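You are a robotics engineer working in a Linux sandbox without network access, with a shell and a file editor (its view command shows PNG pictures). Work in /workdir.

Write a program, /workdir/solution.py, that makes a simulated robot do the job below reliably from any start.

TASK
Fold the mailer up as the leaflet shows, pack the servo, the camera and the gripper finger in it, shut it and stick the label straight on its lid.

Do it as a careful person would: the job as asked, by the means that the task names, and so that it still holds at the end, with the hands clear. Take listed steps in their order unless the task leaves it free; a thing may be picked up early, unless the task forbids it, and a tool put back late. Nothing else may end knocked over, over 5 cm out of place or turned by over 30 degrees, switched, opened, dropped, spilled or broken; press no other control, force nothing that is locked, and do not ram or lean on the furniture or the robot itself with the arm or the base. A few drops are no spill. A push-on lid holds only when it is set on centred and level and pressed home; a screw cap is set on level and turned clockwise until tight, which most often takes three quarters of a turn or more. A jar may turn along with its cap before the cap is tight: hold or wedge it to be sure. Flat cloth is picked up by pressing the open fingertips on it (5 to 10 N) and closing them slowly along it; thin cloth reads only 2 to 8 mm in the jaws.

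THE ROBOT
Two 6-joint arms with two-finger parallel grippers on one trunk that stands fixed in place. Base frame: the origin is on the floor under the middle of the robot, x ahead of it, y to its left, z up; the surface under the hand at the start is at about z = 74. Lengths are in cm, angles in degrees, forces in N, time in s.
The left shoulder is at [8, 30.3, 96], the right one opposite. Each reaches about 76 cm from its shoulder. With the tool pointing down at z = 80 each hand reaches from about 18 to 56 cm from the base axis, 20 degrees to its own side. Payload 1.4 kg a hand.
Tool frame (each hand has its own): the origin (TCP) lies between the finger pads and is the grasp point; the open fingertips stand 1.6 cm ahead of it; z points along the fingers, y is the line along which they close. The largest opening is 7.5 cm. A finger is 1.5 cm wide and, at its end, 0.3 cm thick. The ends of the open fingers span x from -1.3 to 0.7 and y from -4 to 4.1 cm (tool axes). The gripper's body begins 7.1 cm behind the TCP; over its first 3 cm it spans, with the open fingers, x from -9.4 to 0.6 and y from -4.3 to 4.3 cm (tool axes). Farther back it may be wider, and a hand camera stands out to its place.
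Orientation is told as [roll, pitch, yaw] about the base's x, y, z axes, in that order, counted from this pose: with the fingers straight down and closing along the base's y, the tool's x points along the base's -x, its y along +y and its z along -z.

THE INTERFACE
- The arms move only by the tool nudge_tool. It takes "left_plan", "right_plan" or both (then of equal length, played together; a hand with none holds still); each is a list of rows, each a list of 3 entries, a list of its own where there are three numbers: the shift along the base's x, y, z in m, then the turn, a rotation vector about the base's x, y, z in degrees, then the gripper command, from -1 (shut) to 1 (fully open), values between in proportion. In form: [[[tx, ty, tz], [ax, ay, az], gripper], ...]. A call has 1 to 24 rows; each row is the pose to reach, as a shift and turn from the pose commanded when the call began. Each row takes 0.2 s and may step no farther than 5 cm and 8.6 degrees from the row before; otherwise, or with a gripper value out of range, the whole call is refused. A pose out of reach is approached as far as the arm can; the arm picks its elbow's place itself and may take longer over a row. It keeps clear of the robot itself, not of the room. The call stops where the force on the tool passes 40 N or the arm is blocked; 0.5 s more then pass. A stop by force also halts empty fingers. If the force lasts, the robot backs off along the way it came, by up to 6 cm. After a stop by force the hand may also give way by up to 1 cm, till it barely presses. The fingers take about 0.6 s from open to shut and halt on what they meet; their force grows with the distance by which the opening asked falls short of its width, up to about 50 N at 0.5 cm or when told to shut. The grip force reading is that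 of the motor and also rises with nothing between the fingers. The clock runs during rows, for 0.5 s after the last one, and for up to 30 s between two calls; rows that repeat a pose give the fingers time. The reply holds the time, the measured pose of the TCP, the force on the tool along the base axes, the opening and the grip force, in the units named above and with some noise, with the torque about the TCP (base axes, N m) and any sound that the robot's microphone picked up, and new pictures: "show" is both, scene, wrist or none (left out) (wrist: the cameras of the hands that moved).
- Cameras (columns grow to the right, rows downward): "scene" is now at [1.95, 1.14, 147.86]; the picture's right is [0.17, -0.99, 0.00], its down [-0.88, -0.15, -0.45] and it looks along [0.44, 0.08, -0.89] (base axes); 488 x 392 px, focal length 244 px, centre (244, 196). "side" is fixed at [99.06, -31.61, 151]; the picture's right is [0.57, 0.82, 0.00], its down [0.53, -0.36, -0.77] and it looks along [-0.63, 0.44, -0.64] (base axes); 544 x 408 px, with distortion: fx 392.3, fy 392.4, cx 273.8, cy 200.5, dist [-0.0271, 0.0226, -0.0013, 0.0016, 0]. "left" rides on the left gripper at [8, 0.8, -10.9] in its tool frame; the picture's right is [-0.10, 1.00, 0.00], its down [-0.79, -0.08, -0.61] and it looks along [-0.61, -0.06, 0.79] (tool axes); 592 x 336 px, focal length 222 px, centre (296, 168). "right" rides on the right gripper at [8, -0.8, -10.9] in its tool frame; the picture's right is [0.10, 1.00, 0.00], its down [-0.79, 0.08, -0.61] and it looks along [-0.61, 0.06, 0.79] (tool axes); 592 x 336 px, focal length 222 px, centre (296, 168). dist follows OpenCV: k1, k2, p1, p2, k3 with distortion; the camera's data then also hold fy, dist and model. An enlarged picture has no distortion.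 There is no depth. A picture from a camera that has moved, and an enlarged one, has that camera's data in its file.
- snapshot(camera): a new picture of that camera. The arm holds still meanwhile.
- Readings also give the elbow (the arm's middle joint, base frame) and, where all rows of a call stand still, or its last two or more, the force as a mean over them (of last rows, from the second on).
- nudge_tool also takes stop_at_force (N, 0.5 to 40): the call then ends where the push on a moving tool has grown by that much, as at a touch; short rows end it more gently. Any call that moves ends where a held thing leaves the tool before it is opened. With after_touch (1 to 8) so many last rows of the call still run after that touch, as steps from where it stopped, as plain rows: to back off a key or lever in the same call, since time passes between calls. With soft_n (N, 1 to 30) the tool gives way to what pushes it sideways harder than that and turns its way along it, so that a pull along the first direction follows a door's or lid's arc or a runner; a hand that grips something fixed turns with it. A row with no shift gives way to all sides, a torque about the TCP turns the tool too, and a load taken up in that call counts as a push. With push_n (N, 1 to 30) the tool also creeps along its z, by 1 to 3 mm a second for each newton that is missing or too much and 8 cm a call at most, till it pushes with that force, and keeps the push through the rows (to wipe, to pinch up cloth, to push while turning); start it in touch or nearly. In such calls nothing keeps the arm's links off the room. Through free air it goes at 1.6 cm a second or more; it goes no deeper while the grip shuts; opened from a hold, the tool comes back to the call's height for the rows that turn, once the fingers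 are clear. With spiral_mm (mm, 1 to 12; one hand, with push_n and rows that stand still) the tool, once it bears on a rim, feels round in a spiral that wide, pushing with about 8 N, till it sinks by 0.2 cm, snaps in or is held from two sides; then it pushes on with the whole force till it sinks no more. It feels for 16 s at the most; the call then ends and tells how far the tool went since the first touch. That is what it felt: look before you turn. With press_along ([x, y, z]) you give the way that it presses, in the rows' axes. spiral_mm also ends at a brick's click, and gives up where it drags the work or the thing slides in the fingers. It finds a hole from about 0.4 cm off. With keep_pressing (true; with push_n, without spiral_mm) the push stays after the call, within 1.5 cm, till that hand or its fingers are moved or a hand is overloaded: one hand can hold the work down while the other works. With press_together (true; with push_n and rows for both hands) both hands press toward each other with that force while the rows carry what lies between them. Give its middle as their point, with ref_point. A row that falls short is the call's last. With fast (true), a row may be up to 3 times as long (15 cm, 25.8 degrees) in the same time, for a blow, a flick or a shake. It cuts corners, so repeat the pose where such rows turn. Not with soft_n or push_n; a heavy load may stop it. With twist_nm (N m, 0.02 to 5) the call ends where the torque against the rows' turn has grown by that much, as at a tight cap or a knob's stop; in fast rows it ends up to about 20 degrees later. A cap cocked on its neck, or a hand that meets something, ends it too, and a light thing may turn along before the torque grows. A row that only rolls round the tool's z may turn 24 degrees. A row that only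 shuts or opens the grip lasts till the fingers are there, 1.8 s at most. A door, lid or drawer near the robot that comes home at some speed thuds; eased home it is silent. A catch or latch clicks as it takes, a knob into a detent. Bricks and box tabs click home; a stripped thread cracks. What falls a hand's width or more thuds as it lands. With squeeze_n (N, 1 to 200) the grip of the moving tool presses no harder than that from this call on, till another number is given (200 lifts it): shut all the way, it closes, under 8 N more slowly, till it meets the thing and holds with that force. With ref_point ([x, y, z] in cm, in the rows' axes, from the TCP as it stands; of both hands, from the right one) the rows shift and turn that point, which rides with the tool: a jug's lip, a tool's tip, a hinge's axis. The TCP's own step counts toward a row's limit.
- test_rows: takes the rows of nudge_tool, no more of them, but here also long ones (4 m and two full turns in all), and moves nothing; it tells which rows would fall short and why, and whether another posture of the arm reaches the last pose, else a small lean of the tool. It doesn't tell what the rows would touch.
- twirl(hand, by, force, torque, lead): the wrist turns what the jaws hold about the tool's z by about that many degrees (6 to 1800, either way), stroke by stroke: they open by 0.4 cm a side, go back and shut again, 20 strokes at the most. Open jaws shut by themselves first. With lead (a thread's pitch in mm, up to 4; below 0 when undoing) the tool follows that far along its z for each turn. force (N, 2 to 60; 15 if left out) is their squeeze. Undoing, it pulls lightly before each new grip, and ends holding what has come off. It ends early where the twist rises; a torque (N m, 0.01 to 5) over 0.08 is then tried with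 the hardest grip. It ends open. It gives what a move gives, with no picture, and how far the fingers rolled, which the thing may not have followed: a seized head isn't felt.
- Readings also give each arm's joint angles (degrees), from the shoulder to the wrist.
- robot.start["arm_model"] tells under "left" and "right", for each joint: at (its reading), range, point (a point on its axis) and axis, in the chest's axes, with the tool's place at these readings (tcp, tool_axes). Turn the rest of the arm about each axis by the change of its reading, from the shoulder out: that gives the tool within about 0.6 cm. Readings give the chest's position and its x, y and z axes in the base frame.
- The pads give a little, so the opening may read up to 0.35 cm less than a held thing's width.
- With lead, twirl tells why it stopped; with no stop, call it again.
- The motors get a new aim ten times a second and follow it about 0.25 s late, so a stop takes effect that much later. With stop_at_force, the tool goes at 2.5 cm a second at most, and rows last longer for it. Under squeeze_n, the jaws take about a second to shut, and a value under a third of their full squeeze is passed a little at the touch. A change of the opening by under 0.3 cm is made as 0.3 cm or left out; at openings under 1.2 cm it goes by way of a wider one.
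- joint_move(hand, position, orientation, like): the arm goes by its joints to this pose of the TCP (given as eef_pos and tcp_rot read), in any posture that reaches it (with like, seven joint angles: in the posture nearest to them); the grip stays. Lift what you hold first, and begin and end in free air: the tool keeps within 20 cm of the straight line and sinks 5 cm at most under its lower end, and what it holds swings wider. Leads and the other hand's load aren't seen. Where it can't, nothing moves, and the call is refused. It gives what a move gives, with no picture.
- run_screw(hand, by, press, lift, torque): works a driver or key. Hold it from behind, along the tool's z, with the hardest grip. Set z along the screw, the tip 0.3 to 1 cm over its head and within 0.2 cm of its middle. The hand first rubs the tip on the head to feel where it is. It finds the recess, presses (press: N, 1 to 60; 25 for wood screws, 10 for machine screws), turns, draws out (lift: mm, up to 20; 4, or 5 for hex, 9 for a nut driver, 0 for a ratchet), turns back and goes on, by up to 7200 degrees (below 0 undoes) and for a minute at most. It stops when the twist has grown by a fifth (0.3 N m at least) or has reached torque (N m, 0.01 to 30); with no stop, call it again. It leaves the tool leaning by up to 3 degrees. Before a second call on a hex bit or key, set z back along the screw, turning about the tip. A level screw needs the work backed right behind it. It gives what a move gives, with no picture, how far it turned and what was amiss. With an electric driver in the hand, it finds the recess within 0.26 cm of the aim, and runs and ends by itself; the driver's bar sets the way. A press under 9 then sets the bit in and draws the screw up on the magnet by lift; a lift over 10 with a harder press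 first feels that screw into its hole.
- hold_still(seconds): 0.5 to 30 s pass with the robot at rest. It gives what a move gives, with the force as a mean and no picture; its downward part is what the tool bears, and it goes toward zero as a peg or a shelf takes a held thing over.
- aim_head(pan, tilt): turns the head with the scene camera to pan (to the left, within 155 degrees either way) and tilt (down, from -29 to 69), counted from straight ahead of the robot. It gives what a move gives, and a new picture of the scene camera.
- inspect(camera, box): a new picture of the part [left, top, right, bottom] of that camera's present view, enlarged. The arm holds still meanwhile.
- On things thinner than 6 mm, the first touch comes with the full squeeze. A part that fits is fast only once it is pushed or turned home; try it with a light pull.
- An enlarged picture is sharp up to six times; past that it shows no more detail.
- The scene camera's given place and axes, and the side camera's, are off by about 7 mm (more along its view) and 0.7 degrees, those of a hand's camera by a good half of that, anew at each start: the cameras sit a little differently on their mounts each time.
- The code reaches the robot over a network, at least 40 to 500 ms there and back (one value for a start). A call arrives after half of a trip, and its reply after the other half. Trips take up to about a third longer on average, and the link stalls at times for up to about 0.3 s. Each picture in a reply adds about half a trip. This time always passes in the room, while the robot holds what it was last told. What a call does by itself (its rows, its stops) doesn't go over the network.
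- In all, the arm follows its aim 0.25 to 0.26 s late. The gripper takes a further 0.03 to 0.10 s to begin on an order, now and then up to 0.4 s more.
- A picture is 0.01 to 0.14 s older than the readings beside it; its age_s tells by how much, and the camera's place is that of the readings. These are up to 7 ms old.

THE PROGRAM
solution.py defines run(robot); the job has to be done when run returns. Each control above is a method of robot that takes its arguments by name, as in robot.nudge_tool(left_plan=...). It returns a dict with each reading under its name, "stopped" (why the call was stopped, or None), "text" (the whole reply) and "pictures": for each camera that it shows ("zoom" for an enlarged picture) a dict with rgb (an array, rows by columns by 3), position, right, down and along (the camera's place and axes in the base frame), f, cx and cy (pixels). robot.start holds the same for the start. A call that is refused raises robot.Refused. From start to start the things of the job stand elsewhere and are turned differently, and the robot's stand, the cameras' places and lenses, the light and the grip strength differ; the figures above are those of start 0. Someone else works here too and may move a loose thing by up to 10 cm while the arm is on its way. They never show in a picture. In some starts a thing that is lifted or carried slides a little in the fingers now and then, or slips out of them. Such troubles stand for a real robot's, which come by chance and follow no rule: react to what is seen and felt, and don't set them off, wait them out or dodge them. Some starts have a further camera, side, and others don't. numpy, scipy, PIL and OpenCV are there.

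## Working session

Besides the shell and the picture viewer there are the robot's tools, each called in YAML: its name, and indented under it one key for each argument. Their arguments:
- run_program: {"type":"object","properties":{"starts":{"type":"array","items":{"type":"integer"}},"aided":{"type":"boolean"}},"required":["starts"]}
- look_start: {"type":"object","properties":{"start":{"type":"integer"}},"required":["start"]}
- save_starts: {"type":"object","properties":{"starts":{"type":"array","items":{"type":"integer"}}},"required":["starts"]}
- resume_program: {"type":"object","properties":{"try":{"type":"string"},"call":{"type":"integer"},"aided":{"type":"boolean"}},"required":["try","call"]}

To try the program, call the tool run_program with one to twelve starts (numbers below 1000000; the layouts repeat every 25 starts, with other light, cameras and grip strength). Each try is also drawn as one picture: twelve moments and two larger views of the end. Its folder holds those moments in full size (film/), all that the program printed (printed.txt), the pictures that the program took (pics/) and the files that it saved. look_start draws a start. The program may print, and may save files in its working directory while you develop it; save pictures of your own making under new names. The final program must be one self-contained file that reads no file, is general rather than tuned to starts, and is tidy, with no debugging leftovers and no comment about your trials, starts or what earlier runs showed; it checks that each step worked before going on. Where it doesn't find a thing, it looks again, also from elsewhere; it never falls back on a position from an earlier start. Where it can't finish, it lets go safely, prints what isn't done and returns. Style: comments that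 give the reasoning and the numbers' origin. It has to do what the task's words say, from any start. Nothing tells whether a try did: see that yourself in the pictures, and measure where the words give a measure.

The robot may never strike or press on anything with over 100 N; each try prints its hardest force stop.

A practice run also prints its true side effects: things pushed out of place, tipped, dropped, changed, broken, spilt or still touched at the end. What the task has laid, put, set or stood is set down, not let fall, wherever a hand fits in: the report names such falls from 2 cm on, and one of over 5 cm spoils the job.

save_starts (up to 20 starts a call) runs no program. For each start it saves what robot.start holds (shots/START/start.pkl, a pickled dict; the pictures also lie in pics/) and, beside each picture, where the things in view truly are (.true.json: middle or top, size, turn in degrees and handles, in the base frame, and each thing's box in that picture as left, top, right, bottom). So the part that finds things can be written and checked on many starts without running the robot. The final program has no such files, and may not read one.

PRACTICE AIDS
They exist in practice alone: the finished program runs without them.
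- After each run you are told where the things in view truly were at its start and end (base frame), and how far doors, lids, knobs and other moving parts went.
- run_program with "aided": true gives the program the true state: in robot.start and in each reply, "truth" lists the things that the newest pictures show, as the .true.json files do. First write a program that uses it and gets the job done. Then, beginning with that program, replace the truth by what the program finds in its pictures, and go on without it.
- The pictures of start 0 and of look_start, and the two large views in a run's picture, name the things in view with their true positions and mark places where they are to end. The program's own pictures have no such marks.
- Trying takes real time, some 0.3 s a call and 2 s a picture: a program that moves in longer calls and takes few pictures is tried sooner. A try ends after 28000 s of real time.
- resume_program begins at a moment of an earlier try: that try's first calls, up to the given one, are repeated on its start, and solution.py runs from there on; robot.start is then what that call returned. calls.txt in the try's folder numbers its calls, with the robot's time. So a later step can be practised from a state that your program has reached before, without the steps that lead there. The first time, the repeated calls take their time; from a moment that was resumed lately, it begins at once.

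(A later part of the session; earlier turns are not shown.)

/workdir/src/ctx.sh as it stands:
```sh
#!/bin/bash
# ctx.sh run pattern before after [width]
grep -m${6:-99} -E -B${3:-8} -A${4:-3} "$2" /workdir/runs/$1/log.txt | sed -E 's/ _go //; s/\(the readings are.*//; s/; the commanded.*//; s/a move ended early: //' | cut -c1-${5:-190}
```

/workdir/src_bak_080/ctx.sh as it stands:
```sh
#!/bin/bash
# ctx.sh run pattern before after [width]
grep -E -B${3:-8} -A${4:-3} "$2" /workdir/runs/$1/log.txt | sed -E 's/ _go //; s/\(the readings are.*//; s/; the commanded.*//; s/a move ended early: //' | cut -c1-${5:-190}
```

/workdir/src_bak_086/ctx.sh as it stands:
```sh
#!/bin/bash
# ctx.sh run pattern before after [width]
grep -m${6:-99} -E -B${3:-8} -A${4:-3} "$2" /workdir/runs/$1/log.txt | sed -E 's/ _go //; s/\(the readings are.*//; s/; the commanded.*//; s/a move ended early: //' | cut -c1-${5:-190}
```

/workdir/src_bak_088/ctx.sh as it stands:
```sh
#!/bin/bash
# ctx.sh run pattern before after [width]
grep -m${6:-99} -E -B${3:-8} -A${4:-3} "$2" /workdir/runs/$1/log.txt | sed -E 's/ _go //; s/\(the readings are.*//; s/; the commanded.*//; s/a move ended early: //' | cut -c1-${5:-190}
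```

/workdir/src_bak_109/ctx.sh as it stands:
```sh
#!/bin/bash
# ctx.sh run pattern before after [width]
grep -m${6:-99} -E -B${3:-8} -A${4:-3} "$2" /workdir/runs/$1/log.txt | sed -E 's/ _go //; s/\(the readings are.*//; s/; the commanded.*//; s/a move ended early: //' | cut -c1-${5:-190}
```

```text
truly, at the start (base frame, cm): mailer middle [44.3, 1.6, 74.1], turned 39.0 degrees; servo middle [52.9, 26.7, 74.9], turned 112.0 degrees; mailer inside top [44.0, 1.9, 74.3], turned 39.0 degrees; camera middle [35.6, 40.3, 74.9], turned 45.0 degrees; gripper finger middle [51.3, 42.6, 74.9], turned 87.0 degrees; label middle [48.4, -27.1, 81.5], turned -126.0 degrees; mailer tuck flap middle [26.6, 23.3, 74.1], turned to -0.0 degrees (shut 90.0, open 0.0); mailer lid middle [32.3, 16.3, 74.1], turned to -0.0 degrees (shut 90.0, open 0.0); mailer right lid wing middle [41.0, 23.5, 74.1], turned to 0.0 degrees (shut 90.0, open 0.0); label feeder middle [51.9, -29.7, 77.7], turned -126.0 degrees; mailer left lid wing middle [23.6, 9.2, 74.1], turned to 0.0 degrees (shut 90.0, open 0.0); mailer back wall middle [38.2, 9.0, 74.1], turned to -0.0 degrees (shut 90.0, open 0.0); mailer right back ear middle [47.8, 16.7, 74.1], turned to 0.0 degrees (shut 90.0, open 0.0); mailer left back ear middle [28.8, 1.2, 74.1], turned to 0.0 degrees (shut 90.0, open 0.0); mailer left inner wall middle [28.3, -11.4, 74.1], turned to 0.0 degrees (shut 90.0, open 0.0); mailer left front ear middle [40.8, -13.4, 74.1], turned to -0.0 degrees (shut 90.0, open 0.0)
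truly, at the end (base frame, cm): mailer middle [43.8, 2.2, 74.1], turned -79.0 degrees; servo middle [42.0, 6.4, 75.2], turned -169.0 degrees; mailer inside top [44.2, 2.3, 74.3], turned -79.0 degrees; camera middle [43.6, 1.6, 75.2], turned 10.0 degrees; gripper finger middle [45.2, -2.8, 75.2], turned 12.0 degrees; label middle [44.7, -0.2, 80.9], turned -78.0 degrees; label feeder middle [51.9, -29.7, 77.7], turned -126.0 degrees; mailer left wall top middle [41.9, 11.6, 81.0], turned to 89.2 degrees (shut 90.0, open 0.0); mailer left front ear middle [38.6, 10.9, 77.5], turned to 89.6 degrees (shut 90.0, open 0.0); mailer left outer wall middle [41.8, 11.9, 77.6], turned to 89.6 degrees (shut 90.0, open 0.0); mailer left lid wing middle [42.1, 10.9, 78.2], turned to 88.4 degrees (shut 90.0, open 0.0); mailer left inner wall middle [42.0, 11.2, 77.6], turned to 90.8 degrees (shut 90.0, open 0.0); mailer left back ear middle [45.2, 12.2, 77.4], turned to 89.6 degrees (shut 90.0, open 0.0); mailer right front ear middle [42.3, -7.8, 77.5], turned to 89.6 degrees (shut 90.0, open 0.0); mailer right wall top middle [45.7, -7.1, 81.0], turned to 88.4 degrees (shut 90.0, open 0.0); mailer right outer wall middle [45.8, -7.4, 77.6], turned to 89.6 degrees (shut 90.0, open 0.0)
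truly, parts that move: mailer tuck flap turns from 90 (shut) to 0 (open) degrees: -0 at the start, -0.2 to 118.6 on the way, 88.5 at the end; mailer lid turns from 90 (shut) to 0 (open) degrees: -0 at the start, -0.6 to 91.1 on the way, 91.1 at the end; mailer right lid wing turns from 90 (shut) to 0 (open) degrees: 0 at the start, -3.2 to 95.1 on the way, 89 at the end; mailer left lid wing turns from 90 (shut) to 0 (open) degrees: 0 at the start, 0 to 93.7 on the way, 88.4 at the end; mailer back wall turns from 90 (shut) to 0 (open) degrees: -0 at the start, -0.1 to 91.4 on the way, 91.1 at the end; mailer right back ear turns from 90 (shut) to 0 (open) degrees: 0 at the start, 0 to 172 on the way, 89.6 at the end; mailer left back ear turns from 90 (shut) to 0 (open) degrees: 0 at the start, 0 to 172 on the way, 89.6 at the end; mailer left inner wall turns from 90 (shut) to 0 (open) degrees: 0 at the start, 0 to 140 on the way, 90.8 at the end
Trouble with the right wall: the right wall's tabs did not click home.

start 177: the program ran to its end; ended at 990 s after 516 calls; force stops 0; side effects: none; picture: runs/109_start177/film.png
truly, at the start (base frame, cm): mailer middle [47.7, -8.1, 74.1], turned 33.0 degrees; servo middle [38.4, 31.2, 74.9], turned 81.0 degrees; mailer inside top [47.4, -7.7, 74.3], turned 33.0 degrees; camera middle [51.1, 39.9, 74.9], turned 95.0 degrees; gripper finger middle [62.5, 33.0, 74.9], turned 26.0 degrees; label middle [65.7, -31.1, 81.5], turned -82.0 degrees; mailer tuck flap middle [32.4, 15.3, 74.1], turned to -0.0 degrees (shut 90.0, open 0.0); mailer right lid wing middle [46.7, 14.0, 74.1], turned to 0.0 degrees (shut 90.0, open 0.0); mailer lid middle [37.3, 7.8, 74.1], turned to -0.0 degrees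 (shut 90.0, open 0.0); mailer left back ear middle [32.3, -6.9, 74.1], turned to 0.0 degrees (shut 90.0, open 0.0); mailer left wall top middle [33.4, -17.4, 74.1], turned to -0.0 degrees (shut 90.0, open 0.0); mailer left outer wall middle [36.6, -15.3, 74.1], turned to -0.0 degrees (shut 90.0, open 0.0); mailer left inner wall middle [30.4, -19.4, 74.1], turned to -0.0 degrees (shut 90.0, open 0.0); mailer left lid wing middle [27.9, 1.7, 74.1], turned to 0.0 degrees (shut 90.0, open 0.0); mailer right back ear middle [52.8, 6.5, 74.1], turned to 0.0 degrees (shut 90.0, open 0.0); mailer back wall middle [42.4, -0.1, 74.1], turned to -0.0 degrees (shut 90.0, open 0.0)
truly, at the end (base frame, cm): mailer middle [44.4, 1.4, 74.1], turned -83.0 degrees; servo middle [42.3, 5.8, 75.2], turned 3.0 degrees; mailer inside top [44.8, 1.4, 74.3], turned -83.0 degrees; gripper finger middle [44.8, -4.0, 75.2], turned 9.0 degrees; label middle [45.1, -1.1, 80.9], turned -82.0 degrees; mailer left wall top middle [43.1, 10.8, 81.0], turned to 88.6 degrees (shut 90.0, open 0.0); mailer left front ear middle [39.7, 10.4, 77.5], turned to 89.6 degrees (shut 90.0, open 0.0); mailer left outer wall middle [43.1, 11.1, 77.6], turned to 89.6 degrees (shut 90.0, open 0.0); mailer left lid wing middle [43.3, 10.0, 78.2], turned to 89.0 degrees (shut 90.0, open 0.0); mailer left inner wall middle [43.2, 10.4, 77.6], turned to 90.9 degrees (shut 90.0, open 0.0); mailer left back ear middle [46.4, 11.2, 77.4], turned to 89.6 degrees (shut 90.0, open 0.0); mailer right wall top middle [45.6, -8.1, 81.0], turned to 89.4 degrees (shut 90.0, open 0.0); mailer right front ear middle [42.2, -8.5, 77.5], turned to 89.6 degrees (shut 90.0, open 0.0); mailer right outer wall middle [45.6, -8.4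, 77.6], turned to 89.6 degrees (shut 90.0, open 0.0); mailer right lid wing middle [45.5, -7.3, 78.2], turned to 89.0 degrees (shut 90.0, open 0.0); mailer right inner wall middle [45.5, -7.7, 77.6], turned to 90.1 degrees (shut 90.0, open 0.0)
truly, parts that move: mailer tuck flap turns from 90 (shut) to 0 (open) degrees: -0 at the start, -0.2 to 124.1 on the way, 88.5 at the end; mailer right lid wing turns from 90 (shut) to 0 (open) degrees: 0 at the start, -3.3 to 94.4 on the way, 89 at the end; mailer lid turns from 90 (shut) to 0 (open) degrees: -0 at the start, -0.6 to 91.1 on the way, 91.1 at the end; mailer left back ear turns from 90 (shut) to 0 (open) degrees: 0 at the start, 0 to 172 on the way, 89.6 at the end; mailer left wall top turns from 90 (shut) to 0 (open) degrees: -0 at the start, -2.2 to 90.8 on the way, 88.6 at the end; mailer left outer wall turns from 90 (shut) to 0 (open) degrees: -0 at the start, -0.1 to 90.4 on the way, 89.6 at the end; mailer left inner wall turns from 90 (shut) to 0 (open) degrees: -0 at the start, -0 to 140.5 on the way, 90.9 at the end; mailer left lid wing turns from 90 (shut) to 0 (open) degrees: 0 at the start, 0 to 95 on the way, 89 at the end
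Trouble with the right wall: the right wall's tabs did not click home.

start 180: the program ran to its end; ended at 734 s after 427 calls; force stops 0; side effects: none; picture: runs/109_start180/film.png
truly, at the start (base frame, cm): mailer middle [34.2, 8.1, 74.1], turned -110.0 degrees; servo middle [54.1, 45.6, 74.9], turned 45.0 degrees; mailer inside top [34.6, 8.0, 74.3], turned -110.0 degrees; camera middle [57.5, 30.6, 74.9], turned -30.0 degrees; gripper finger middle [40.7, 37.7, 74.9], turned 2.0 degrees; label middle [39.1, -31.7, 81.5], turned -76.0 degrees; mailer right outer wall middle [29.7, -4.3, 74.1], turned to 0.0 degrees (shut 90.0, open 0.0); mailer right wall top middle [28.4, -7.8, 74.1], turned to 0.0 degrees (shut 90.0, open 0.0); mailer left inner wall middle [41.3, 27.5, 74.1], turned to 0.0 degrees (shut 90.0, open 0.0); mailer right inner wall middle [27.1, -11.3, 74.1], turned to 0.0 degrees (shut 90.0, open 0.0); mailer left wall top middle [40.0, 24.1, 74.1], turned to 0.0 degrees (shut 90.0, open 0.0); mailer right front ear middle [21.2, -0.2, 74.1], turned to -0.0 degrees (shut 90.0, open 0.0); mailer left outer wall middle [38.8, 20.6, 74.1], turned to 0.0 degrees (shut 90.0, open 0.0); mailer left front ear middle [29.6, 22.9, 74.1], turned to -0.0 degrees (shut 90.0, open 0.0); mailer right back ear middle [38.9, -6.6, 74.1], turned to 0.0 degrees (shut 90.0, open 0.0); mailer left back ear middle [47.3, 16.4, 74.1], turned to 0.0 degrees (shut 90.0, open 0.0)
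truly, at the end (base frame, cm): mailer middle [43.7, 1.8, 74.1], turned -80.0 degrees; servo middle [41.8, 6.6, 75.2], turned 9.0 degrees; mailer inside top [44.1, 1.9, 74.3], turned -80.0 degrees; camera middle [42.6, 1.1, 75.2], turned 8.0 degrees; gripper finger middle [45.2, -3.3, 75.2], turned 9.0 degrees; label middle [44.1, -0.7, 80.9], turned -80.0 degrees; label feeder middle [43.3, -30.7, 77.7], turned -76.0 degrees; mailer left wall top middle [42.0, 11.2, 81.0], turned to 88.8 degrees (shut 90.0, open 0.0); mailer left front ear middle [38.6, 10.6, 77.5], turned to 89.6 degrees (shut 90.0, open 0.0); mailer left outer wall middle [42.0, 11.5, 77.6], turned to 89.6 degrees (shut 90.0, open 0.0); mailer left lid wing middle [42.2, 10.5, 78.2], turned to 88.4 degrees (shut 90.0, open 0.0); mailer left inner wall middle [42.1, 10.9, 77.6], turned to 91.4 degrees (shut 90.0, open 0.0); mailer left back ear middle [45.3, 11.8, 77.4], turned to 89.6 degrees (shut 90.0, open 0.0); mailer right wall top middle [45.3, -7.5, 81.0], turned to 88.1 degrees (shut 90.0, open 0.0); mailer right front ear middle [41.9, -8.1, 77.5], turned to 89.6 degrees (shut 90.0, open 0.0); mailer right outer wall middle [45.3, -7.9, 77.6], turned to 89.6 degrees (shut 90.0, open 0.0)
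truly, parts that move: mailer right outer wall turns from 90 (shut) to 0 (open) degrees: 0 at the start, -0.3 to 90.4 on the way, 89.6 at the end; mailer right wall top turns from 90 (shut) to 0 (open) degrees: 0 at the start, -2.5 to 90.7 on the way, 88.1 at the end; mailer left inner wall turns from 90 (shut) to 0 (open) degrees: 0 at the start, 0 to 139.5 on the way, 91.4 at the end; mailer right inner wall turns from 90 (shut) to 0 (open) degrees: 0 at the start, 0 to 119 on the way, 91.3 at the end; mailer left wall top turns from 90 (shut) to 0 (open) degrees: 0 at the start, -2 to 91.2 on the way, 88.8 at the end; mailer right front ear turns from 90 (shut) to 0 (open) degrees: -0 at the start, -9.6 to 172 on the way, 89.6 at the end; mailer left outer wall turns from 90 (shut) to 0 (open) degrees: 0 at the start, -0.1 to 90.4 on the way, 89.6 at the end; mailer left front ear turns from 90 (shut) to 0 (open) degrees: -0 at the start, -9.6 to 172 on the way, 89.6 at the end

start 193: the program ran to its end; ended at 885 s after 435 calls; force stops 0; side effects: none; picture: runs/109_start193/film.png
truly, at the start (base frame, cm): mailer middle [43.8, -4.4, 74.1], turned -100.0 degrees; servo middle [55.2, 24.0, 74.9], turned 94.0 degrees; mailer inside top [44.2, -4.5, 74.3], turned -100.0 degrees; camera middle [36.4, 23.0, 74.9], turned -147.0 degrees; gripper finger middle [46.1, 30.4, 74.9], turned -74.0 degrees; label middle [36.3, -40.7, 81.5], turned -119.0 degrees; mailer right front ear middle [32.4, -14.8, 74.1], turned to -0.0 degrees (shut 90.0, open 0.0); mailer front wall middle [34.4, -2.8, 74.1], turned to 0.0 degrees (shut 90.0, open 0.0); mailer right outer wall middle [41.5, -17.5, 74.1], turned to 0.0 degrees (shut 90.0,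 open 0.0); mailer right wall top middle [40.8, -21.1, 74.1], turned to 0.0 degrees (shut 90.0, open 0.0); mailer right inner wall middle [40.2, -24.8, 74.1], turned to 0.0 degrees (shut 90.0, open 0.0); mailer right back ear middle [50.9, -18.1, 74.1], turned to 0.0 degrees (shut 90.0, open 0.0); mailer left front ear middle [36.6, 9.3, 74.1], turned to -0.0 degrees (shut 90.0, open 0.0); mailer back wall middle [53.2, -6.1, 74.1], turned to -0.0 degrees (shut 90.0, open 0.0); mailer left outer wall middle [46.1, 8.6, 74.1], turned to 0.0 degrees (shut 90.0, open 0.0); mailer left wall top middle [46.7, 12.3, 74.1], turned to 0.0 degrees (shut 90.0, open 0.0)
truly, at the end (base frame, cm): mailer middle [43.7, -0.5, 74.1], turned -81.0 degrees; servo middle [41.7, 4.4, 75.2], turned 6.0 degrees; mailer inside top [44.0, -0.4, 74.3], turned -81.0 degrees; camera middle [43.7, -1.2, 75.2], turned -172.0 degrees; gripper finger middle [44.6, -5.8, 75.2], turned 9.0 degrees; label middle [44.2, -2.5, 80.9], turned -81.0 degrees; label feeder middle [40.0, -42.8, 77.7], turned -119.0 degrees; mailer left wall top middle [42.1, 8.9, 81.0], turned to 88.9 degrees (shut 90.0, open 0.0); mailer right front ear middle [41.8, -10.4, 77.5], turned to 89.5 degrees (shut 90.0, open 0.0); mailer right wall top middle [45.2, -9.9, 81.0], turned to 88.2 degrees (shut 90.0, open 0.0); mailer left front ear middle [38.7, 8.3, 77.5], turned to 89.5 degrees (shut 90.0, open 0.0); mailer left outer wall middle [42.0, 9.2, 77.6], turned to 89.6 degrees (shut 90.0, open 0.0); mailer right outer wall middle [45.3, -10.2, 77.6], turned to 89.6 degrees (shut 90.0, open 0.0); mailer left inner wall middle [42.2, 8.6, 77.6], turned to 91.1 degrees (shut 90.0, open 0.0); mailer left lid wing middle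 [42.3, 8.2, 78.2], turned to 88.5 degrees (shut 90.0, open 0.0); mailer right lid wing middle [45.2, -9.1, 78.2], turned to 89.1 degrees (shut 90.0, open 0.0)
truly, parts that move: mailer right front ear turns from 90 (shut) to 0 (open) degrees: -0 at the start, -14.4 to 172 on the way, 89.5 at the end; mailer front wall turns from 90 (shut) to 0 (open) degrees: 0 at the start, 0 to 142 on the way, 89.3 at the end; mailer right outer wall turns from 90 (shut) to 0 (open) degrees: 0 at the start, -0.2 to 90.4 on the way, 89.6 at the end; mailer right wall top turns from 90 (shut) to 0 (open) degrees: 0 at the start, -2.2 to 90.1 on the way, 88.2 at the end; mailer right inner wall turns from 90 (shut) to 0 (open) degrees: 0 at the start, 0 to 120.6 on the way, 91.2 at the end; mailer right back ear turns from 90 (shut) to 0 (open) degrees: 0 at the start, 0 to 172 on the way, 89.6 at the end; mailer left front ear turns from 90 (shut) to 0 (open) degrees: -0 at the start, -14.4 to 172 on the way, 89.5 at the end; mailer back wall turns from 90 (shut) to 0 (open) degrees: -0 at the start, -0.1 to 91.1 on the way, 91.1 at the end

start 194: the program ran to its end; ended at 781 s after 432 calls; force stops 0; side effects: none; picture: runs/109_start194/film.png
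truly, at the start (base frame, cm): mailer middle [36.0, -4.2, 74.1], turned -108.0 degrees; servo middle [52.2, 34.7, 74.9], turned -130.0 degrees; mailer inside top [36.4, -4.3, 74.3], turned -108.0 degrees; camera middle [34.4, 29.0, 74.9], turned -117.0 degrees; gripper finger middle [47.3, 25.9, 74.9], turned -160.0 degrees; label middle [50.7, -32.7, 81.5], turned -81.0 degrees; mailer right outer wall middle [32.0, -16.8, 74.1], turned to 0.0 degrees (shut 90.0, open 0.0); mailer front wall middle [27.0, -1.2, 74.1], turned to 0.0 degrees (shut 90.0, open 0.0); mailer right front ear middle [23.3, -12.9, 74.1], turned to -0.0 degrees (shut 90.0, open 0.0); mailer right wall top middle [30.8, -20.3, 74.1], turned to 0.0 degrees (shut 90.0, open 0.0); mailer back wall middle [45.1, -7.1, 74.1], turned to -0.0 degrees (shut 90.0, open 0.0); mailer right back ear middle [41.2, -18.7, 74.1], turned to 0.0 degrees (shut 90.0, open 0.0); mailer right inner wall middle [29.7, -23.8, 74.1], turned to 0.0 degrees (shut 90.0, open 0.0); mailer left outer wall middle [40.1, 8.4, 74.1], turned to 0.0 degrees (shut 90.0, open 0.0); mailer left front ear middle [30.9, 10.4, 74.1], turned to -0.0 degrees (shut 90.0, open 0.0); mailer left back ear middle [48.8, 4.6, 74.1], turned to 0.0 degrees (shut 90.0, open 0.0)
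truly, at the end (base frame, cm): mailer middle [44.2, 2.0, 74.1], turned -78.0 degrees; servo middle [41.3, 5.9, 75.2], turned -167.0 degrees; mailer inside top [44.5, 2.1, 74.3], turned -78.0 degrees; camera middle [43.5, 1.4, 75.2], turned -168.0 degrees; gripper finger middle [43.5, -3.2, 75.2], turned -166.0 degrees; label middle [50.7, -32.7, 81.5], turned -81.0 degrees; mailer left wall top middle [42.1, 11.3, 81.0], turned to 88.9 degrees (shut 90.0, open 0.0); mailer left lid wing middle [42.1, 10.5, 79.1], turned to 88.9 degrees (shut 90.0, open 0.0); mailer left front ear middle [38.8, 10.6, 77.5], turned to 89.5 degrees (shut 90.0, open 0.0); mailer right wall top middle [46.2, -7.3, 81.0], turned to 88.0 degrees (shut 90.0, open 0.0); mailer left outer wall middle [42.1, 11.7, 77.6], turned to 89.6 degrees (shut 90.0, open 0.0); mailer left inner wall middle [42.2, 11.0, 77.6], turned to 90.5 degrees (shut 90.0, open 0.0); mailer left back ear middle [45.4, 12.0, 77.4], turned to 89.6 degrees (shut 90.0, open 0.0); mailer right lid wing middle [45.8, -6.6, 79.1], turned to 88.9 degrees (shut 90.0, open 0.0); mailer right front ear middle [42.8, -8.0, 77.5], turned to 89.5 degrees (shut 90.0, open 0.0); mailer right outer wall middle [46.3, -7.6, 77.6], turned to 89.6 degrees (shut 90.0, open 0.0)
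truly, parts that move: mailer right outer wall turns from 90 (shut) to 0 (open) degrees: 0 at the start, -0.1 to 90.4 on the way, 89.6 at the end; mailer front wall turns from 90 (shut) to 0 (open) degrees: 0 at the start, 0 to 140.8 on the way, 89.2 at the end; mailer right front ear turns from 90 (shut) to 0 (open) degrees: -0 at the start, -11.8 to 172 on the way, 89.5 at the end; mailer right wall top turns from 90 (shut) to 0 (open) degrees: 0 at the start, -2.3 to 90.4 on the way, 88 at the end; mailer back wall turns from 90 (shut) to 0 (open) degrees: -0 at the start, -0 to 91.3 on the way, 90.3 at the end; mailer right back ear turns from 90 (shut) to 0 (open) degrees: 0 at the start, 0 to 172 on the way, 89.6 at the end; mailer right inner wall turns from 90 (shut) to 0 (open) degrees: 0 at the start, 0 to 121.6 on the way, 91.4 at the end; mailer left outer wall turns from 90 (shut) to 0 (open) degrees: 0 at the start, -0.1 to 90.4 on the way, 89.6 at the end
STOP Failed('the lid is not shut')

start 198: the program ran to its end; ended at 951 s after 481 calls; force stops 0; side effects: none; picture: runs/109_start198/film.png
truly, at the start (base frame, cm): mailer middle [42.8, 10.2, 74.1], turned -99.0 degrees; servo middle [25.9, 38.9, 74.9], turned 161.0 degrees; mailer inside top [43.2, 10.2, 74.3], turned -99.0 degrees; camera middle [31.0, 47.7, 74.9], turned 102.0 degrees; gripper finger middle [38.2, 57.5, 74.9], turned 47.0 degrees; label middle [39.7, -29.2, 81.5], turned -92.0 degrees; label feeder middle [44.0, -29.3, 77.7], turned -92.0 degrees; mailer left front ear middle [35.5, 23.8, 74.1], turned to -0.0 degrees (shut 90.0, open 0.0); mailer left inner wall middle [46.1, 30.6, 74.1], turned to 0.0 degrees (shut 90.0, open 0.0);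 mailer left wall top middle [45.6, 27.0, 74.1], turned to 0.0 degrees (shut 90.0, open 0.0); mailer left outer wall middle [45.0, 23.3, 74.1], turned to 0.0 degrees (shut 90.0, open 0.0); mailer right inner wall middle [39.5, -10.2, 74.1], turned to 0.0 degrees (shut 90.0, open 0.0); mailer front wall middle [33.4, 11.8, 74.1], turned to 0.0 degrees (shut 90.0, open 0.0); mailer right wall top middle [40.1, -6.5, 74.1], turned to 0.0 degrees (shut 90.0, open 0.0); mailer left back ear middle [54.1, 20.8, 74.1], turned to 0.0 degrees (shut 90.0, open 0.0); mailer right outer wall middle [40.7, -2.8, 74.1], turned to 0.0 degrees (shut 90.0, open 0.0)
truly, at the end (base frame, cm): mailer middle [44.0, 1.8, 74.1], turned -81.0 degrees; servo middle [42.2, 5.9, 75.2], turned -171.0 degrees; mailer inside top [44.4, 1.8, 74.3], turned -81.0 degrees; camera middle [43.4, 1.0, 75.2], turned 8.0 degrees; gripper finger middle [44.2, -3.5, 75.2], turned 9.0 degrees; label middle [44.3, -0.8, 80.9], turned -80.0 degrees; label feeder middle [44.0, -29.3, 77.7], turned -92.0 degrees; mailer left wall top middle [42.5, 11.2, 81.0], turned to 89.1 degrees (shut 90.0, open 0.0); mailer left front ear middle [39.1, 10.6, 77.5], turned to 89.6 degrees (shut 90.0, open 0.0); mailer left outer wall middle [42.4, 11.5, 77.6], turned to 89.6 degrees (shut 90.0, open 0.0); mailer left lid wing middle [42.7, 10.4, 78.2], turned to 88.4 degrees (shut 90.0, open 0.0); mailer left inner wall middle [42.5, 10.8, 77.6], turned to 91.0 degrees (shut 90.0, open 0.0); mailer left back ear middle [45.8, 11.7, 77.4], turned to 89.6 degrees (shut 90.0, open 0.0); mailer right front ear middle [42.1, -8.2, 77.5], turned to 89.5 degrees (shut 90.0, open 0.0); mailer right wall top middle [45.5, -7.7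, 81.0], turned to 88.6 degrees (shut 90.0, open 0.0); mailer right outer wall middle [45.5, -8.0, 77.6], turned to 89.6 degrees (shut 90.0, open 0.0)
truly, parts that move: mailer left front ear turns from 90 (shut) to 0 (open) degrees: -0 at the start, -10.3 to 172 on the way, 89.6 at the end; mailer left inner wall turns from 90 (shut) to 0 (open) degrees: 0 at the start, 0 to 140 on the way, 91 at the end; mailer left wall top turns from 90 (shut) to 0 (open) degrees: 0 at the start, -2.1 to 91.3 on the way, 89.1 at the end; mailer left outer wall turns from 90 (shut) to 0 (open) degrees: 0 at the start, -0.1 to 90.4 on the way, 89.6 at the end; mailer right inner wall turns from 90 (shut) to 0 (open) degrees: 0 at the start, 0 to 120.5 on the way, 90.8 at the end; mailer front wall turns from 90 (shut) to 0 (open) degrees: 0 at the start, 0 to 140.1 on the way, 89.2 at the end; mailer right wall top turns from 90 (shut) to 0 (open) degrees: 0 at the start, -1.7 to 91.4 on the way, 88.6 at the end; mailer left back ear turns from 90 (shut) to 0 (open) degrees: 0 at the start, 0 to 172 on the way, 89.6 at the end
Trouble with the right wall: the right wall's tabs did not click home.
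```

```bash
cd /workdir; for d in runs/109_*; do echo "## $d"; grep -E "FAILED|PRINT|=== end" $d/log.txt | cut -c1-150; done; cd src; ./ctx.sh 109_start194 "=== 15,0" 0 75 190 1
```

```text
## runs/109_start175
FAILED Failed('the lid is not shut')
FAILED Failed('the lid is not shut')
FAILED Failed('the lid is not shut')
PRINT STOP Failed('the lid is not shut')
## runs/109_start177
PRINT Trouble with the right wall: the right wall's tabs did not click home.
=== end call 516 t 990 22:23:56
## runs/109_start180
=== end call 427 t 734 22:13:25
## runs/109_start183
FAILED Stopped('a move ended early: stopped in row 15 (left hand): the arm was blocked; the commanded pose is now the measured one')
FAILED Failed('the right hand has no card between its fingers')
FAILED Failed('the right hand has no card between its fingers')
PRINT STOP Failed('the right hand has no card between its fingers')
## runs/109_start186
FAILED Stopped('a move ended early: out of reach')
FAILED Failed('the label is not in the hand')
FAILED Failed('the label is not to be seen')
FAILED Failed('the label is not to be seen')
PRINT STOP Failed('the label is not to be seen')
## runs/109_start190
PRINT Trouble with the right wall: the right hand is held up.
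=== end call 465 t 780 22:15:43
## runs/109_start191
=== end call 426 t 807 22:16:34
## runs/109_start192
PRINT Trouble with the right wall: the right wall's tabs did not click home.
PRINT Trouble with the right wall: the right wall's tabs did not click home.
PRINT Trouble with the right wall: the right wall's tabs did not click home.
FAILED Failed('the right wall is not locked')
PRINT Trouble with the right wall: the right hand is held up.
=== end call 650 t 1139 22:32:37
## runs/109_start193
=== end call 435 t 884 22:18:28
## runs/109_start194
FAILED Failed('the lid is not shut')
FAILED Failed('the lid is not shut')
FAILED Failed('the lid is not shut')
PRINT STOP Failed('the lid is not shut')
## runs/109_start197
PRINT Trouble with the right wall: the right wall's tabs did not click home.
=== end call 521 t 929 22:21:32
## runs/109_start198
PRINT Trouble with the right wall: the right wall's tabs did not click home.
=== end call 481 t 950 22:23:18
=== 15,0 bending the wings call 338 t 612 22:08:02
339   l[-21.0,1.9,22.0] e[0,-0.1,0] F[1,-4,-2] g3.51 r[21.1,2.1,21.8] e[0.1,0.1,-0.2] F[0,-2,-1] g3.51  
340   l[-17.7,5.9,20.2] e[0.1,-0.2,-0.1] F[-1,-3,-1] g3.51 r[17.8,6.0,20.2] e[0,-0.2,-0.1] F[0,-1,-1] g3.51  
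341 LOOK [ 44.8   1.6 -89.1] err [-0.4  0.2 -0.1] n 167  
342   l[-13.0,6.2,15.1] e[0.1,0,0] F[1,0,1] g3.51 r[13.1,5.9,15.1] e[0,-0.2,0] F[0,2,1] g3.51  
343   l[-13.0,6.2,14.8] e[0.1,0.1,-0.3] F[0,0,0] g0.21 r[13.1,6.0,14.7] e[0,-0.1,-0.4] F[0,2,0] g0.21  Rw=-0 
344   l[-8.6,1.5,14.6] e[-0.2,-0.2,-0.5] F[-1,-2,0] g0.21 r[8.5,1.5,14.6] e[0.1,-0.3,-0.5] F[2,-2,-1] g0.21  GRI(43.5,-3.5,1.2,-177) Rw=94 Lw=93 
345   l[-8.7,-2.4,10.6] e[-0.3,-0.1,-0.1] F[-2,0,4] g0.21 r[8.7,-2.5,10.3] e[0.3,-0.1,-0.3] F[1,1,3] g0.21  
=== 16,0 bending the flap call 345 t 629 22:08:48
346   l[-8.8,-2.4,10.5] e[-0.3,-0.1,-0.2] F[-1,-1,4] g0.21 r[9.0,-2.4,10.4] e[0.4,-0.1,-0.2] F[1,0,0] g0.21  Rw=91 
347   r[8.9,-2.4,10.5] e[0.2,0,-0.2] F[-1,1,0] g1.51  Rw=88 
348   r[8.9,-5.6,11.6] e[0.2,-0.2,-0.1] F[0,1,-2] g1.51  lid=37 
349   r[16.0,-7.0,15.1] e[0,0,0.1] F[0,-1,0] g3.02  
350   r[14.3,-3.4,19.2] e[0,0,0] F[0,0,2] g3.02  
351   r[8.2,-3.4,19.2] e[-0.1,0.1,0] F[1,-2,1] g3.02  
352   r[8.1,-3.3,19.1] e[-0.2,0.1,-0.1] F[-1,0,1] g0.23  SER(43.3,5.6,1.2,-177) GRI(43.9,-3.5,1.3,-177) 
353   l[-9.1,-2.4,10.6] e[-0.4,0,-0.1] F[-1,-1,0] g0.21 r[8.1,-3.2,19.1] e[-0.2,0.2,0] F[1,1,2] g0.21  CAM(44.8,0.7,1.3,-177,t1) 
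354   l[-8.8,-2.5,10.5] e[-0.1,-0.2,-0.2] F[0,0,0] g1.51  Lw=88 
355   l[-8.7,-5.5,11.8] e[0,-0.1,0.2] F[1,0,-2] g1.51  MAI(45.5,1.2,0.3,-87,t1) 
356   l[-16.0,-6.9,14.2] e[0,0.1,0.2] F[2,1,-3] g3.02  
357   l[0.9,8.2,4.6] e[-0.1,0,-0.2] F[1,5,0] g00  
358   l[0.7,7.1,4.5] e[-0.3,0.3,-0.3] F[0,3,-1] g00  GRI(43.8,-3.6,1.4,-175,t1) 
359   l[0.9,6.7,4.9] e[-0.1,-0.1,0.1] F[-1,4,0] g00 r[8.4,-4.6,17.7] e[0.1,0.1,-0.1] F[0,0,1] g0.21  MAI(45.0,1.4,0.2,-86) SER(42.7,5.5,1.2,-175) CAM(44.2,0.8,1.2,-176) lid=40 flap=18 
360   l[0.9,6.7,4.8] e[-0.1,-0.1,0] F[0,2,0] g00 r[8.4,-5.4,15.7] e[0.1,0.1,0] F[1,-1,2] g0.21  lid=43 flap=45 
361   l[0.9,6.7,4.9] e[-0.1,0,0.1] F[-1,1,0] g00 r[8.3,-4.9,14.5] e[0,0.1,0.3] F[1,-1,2] g0.23  MAI(45.1,1.3,0.3,-84,t1) CAM(44.3,0.8,1.3,-174,t1) GRI(43.8,-3.6,1.4,-173,t1) flap=71 
362   l[0.9,6.8,5.0] e[-0.1,0,0.2] F[-1,1,0] g00 r[8.2,-4.1,13.3] e[-0.1,-0.3,0.5] F[0,-1,2] g0.23  MAI(45.2,1.2,0.7,-84,t3) SER(42.7,5.4,1.5,-173,t3) CAM(44.4,0.7,1.7,-174,t3) GRI(44.0,-3.7
363   l[1.1,6.9,5.1] e[0.1,0.2,0.3] F[0,0,0] g00 r[8.3,-5.1,14.3] e[0,-0.3,-0.3] F[0,-2,1] g0.21  flap=66 
364   l[1.2,6.9,5.0] e[0.2,0.1,0.2] F[-1,-1,0] g00 r[8.3,-4.8,16.2] e[0,0,-0.1] F[0,0,0] g0.21  MAI(45.1,1.5,0.3,-84,t1) SER(42.6,5.6,1.3,-173,t1) CAM(44.4,1.0,1.3,-174,t1) GRI(43.9,-3.4,1.4
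365   l[1.0,7.0,4.7] e[0,0,-0.1] F[1,-1,0] g00 r[8.3,-4.7,16.7] e[0,0,0] F[-1,0,-2] g2.52  lid=35 
366   r[16.5,-4.6,16.7] e[0.2,0,-0.1] F[-1,1,-1] g2.52  
=== 17,0 shutting the lid call 366 t 666 22:10:27
368   r[21.0,-4.0,19.1] e[0,0,0.1] F[0,-1,-1] g7.49  
369 LOOK [ 44.6   1.7 -83.7] err [-0.5  0.2  0.3] n 106 moved 
   LID 42 24 False
371   l[1.0,6.9,4.6] e[0,0.1,-0.2] F[2,4,0] g00  MAI(44.7,1.6,0.1,-82) SER(42.2,5.6,1.2,-171) CAM(44.0,1.1,1.2,-172) GRI(43.7,-3.4,1.2,-171) 
372   r[2.0,-3.0,23.1] e[0,0,-0.2] F[3,-2,-1] g7.49  
373   r[1.2,-2.2,19.6] e[0,0.1,0.1] F[0,1,1] g7.49  
374   l[0.9,6.8,4.6] e[-0.1,0.1,-0.2] F[0,2,-1] g00 r[1.2,-2.5,16.5] e[0.2,0,-0.1] F[0,1,1] g7.49  flap=68 
375   l[1.0,6.7,4.7] e[0,0,-0.1] F[0,2,0] g00 r[1.2,-2.7,15.6] e[0.2,-0.2,0.1] F[1,0,2] g7.10  flap=73 
376   l[1.0,6.6,4.8] e[0,-0.2,0] F[0,2,0] g00 r[1.3,-2.8,13.6] e[0.3,-0.1,-0.3] F[1,0,3] g6.21  lid=41 flap=88 
377   l[1.0,6.5,5.3] e[0,-0.3,0.5] F[0,0,0] g00 r[1.4,-2.7,12.9] e[0.4,0,0.1] F[-1,0,2] g5.33  lid=44 flap=97 
378   l[1.1,6.6,5.2] e[0.1,-0.2,0.4] F[-1,0,1] g00 r[1.3,-2.5,12.3] e[0.3,0.1,0.2] F[0,-1,2] g4.52  flap=109 
379   l[1.0,6.8,4.9] e[0,0.1,0.1] F[-1,-1,1] g00 r[1.1,-2.4,11.9] e[0.1,0.2,0.3] F[0,0,2] g3.95  lid=49 flap=121 
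380   l[1.1,6.9,4.6] e[0.1,0.2,-0.2] F[0,1,0] g00 r[1.0,-3.0,10.6] e[0,0.1,0] F[1,-2,4] g3.98  lid=56 
381   l[1.1,7.0,4.6] e[0.1,0.2,-0.2] F[2,3,1] g00 r[1.0,-3.3,9.9] e[0,0.2,0.1] F[1,-1,4] g3.82  lid=62 
385   l[1.0,7.0,4.6] e[0,0.2,-0.2] F[0,0,1] g00 r[0.9,-3.9,8.8] e[-0.1,0,-0.2] F[1,-4,2] g3.59  MAI(44.9,2.0,0.1,-81) SER(42.3,6.0,1.2,-170) lid=71 flap=114 
386   l[0.9,7.3,5.0] e[-0.1,0,0.2] F[0,-2,1] g00 r[1.2,-4.0,9.3] e[0.2,0.1,-0.1] F[0,0,-1] g4.89  CAM(44.2,1.4,1.2,-170) GRI(44.0,-3.1,1.2,-169) lid=67 flap=104 
387   r[2.0,-7.6,19.3] e[-0.1,0,0] F[-1,1,-1] g6.08  
388   r[21.1,-4.0,18.9] e[0.1,0,-0.1] F[0,1,0] g7.49  
389 LOOK [ 44.4   2.2 -80.5] err [-0.5  0.2  0.5] n 147 moved 
   LID 72 108 True
=== 17,1 shutting the lid call 390 t 699 22:11:32
391   l[1.0,6.8,4.7] e[0,0,-0.1] F[1,2,-1] g00  MAI(44.5,2.1,0.1,-79) SER(41.7,6.0,1.2,-168) CAM(43.8,1.4,1.2,-168) GRI(43.7,-3.1,1.2,-167) 
392   l[0.9,7.4,4.9] e[-0.1,0.1,0.1] F[0,-2,1] g00 r[0.9,-3.2,11.1] e[-0.1,0.1,-0.1] F[0,0,1] g00  
393   r[0.8,-4.2,7.9] e[-0.2,-0.4,0.8] F[2,-2,21] g00  lid=83 flap=96 
394   l[-5.3,8.3,10] e[-0.3,0,0] F[1,5,-1] g00 r[1.0,-3.8,13.2] e[0,0,0.1] F[0,-1,0] g00  
395   l[-19.0,-3.9,17.2] e[0,0.1,0.2] F[1,1,0] g2.00  
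396   r[20.9,-3.9,18.9] e[-0.1,0.1,-0.1] F[0,2,0] g7.49  
397 LOOK [ 43.9   2.3 -78.5] err [-0.6  0.2  0.5] n 183  
   LID 90 90 True
FAILED Failed('the lid is not shut')
399   l[-19.1,-3.0,17.4] e[-0.1,-0.1,0.1] F[2,0,0] g3.20  
400   r[20.8,-4.3,18.9] e[-0.1,0,0] F[0,2,0] g7.49  
401   l[-20.8,-4.5,21.8] e[0,-0.1,0.1] F[0,-1,-1] g3.20  
402   l[-20.8,-4.5,27.5] e[-0.1,0,-0.1] F[0,-1,-2] g3.20  
403   l[-38.9,-11.4,25.7] e[-0.1,0.1,-0.3] F[1,-1,-1] g00 r[35.8,-26.6,26.1] e[0.1,-0.1,0.1] F[0,1,0] g00  
=== 17,0 shutting the lid call 403 t 724 22:12:11
404   r[21.0,-3.9,18.9] e[0,0.1,-0.1] F[1,-1,0] g7.49  
405 LOOK [ 43.9   2.3 -78.6] err [-0.6  0.2  0.4] n 180  
   LID 84 90 True
=== 17,1 shutting the lid call 406 t 728 22:12:21
407   l[1.1,8.2,4.9] e[0.1,-0.1,0.1] F[-1,-3,0] g00  
408   l[0.9,7.0,4.7] e[-0.1,0.1,-0.1] F[1,3,0] g00  
409   l[0.9,7.3,4.8] e[-0.1,0.1,0] F[0,-2,0] g00 r[1.0,-3.7,9.2] e[0,0,0] F[-1,-1,1] g00  
410   r[1.1,-4.3,8.0] e[0.1,-0.5,0.8] F[1,-2,22] g00  
411   l[-5.1,8.2,9.6] e[-0.1,0,-0.4] F[1,-2,0] g00 r[1.1,-3.8,13.2] e[0.1,-0.1,0] F[2,-1,-1] g00  
```

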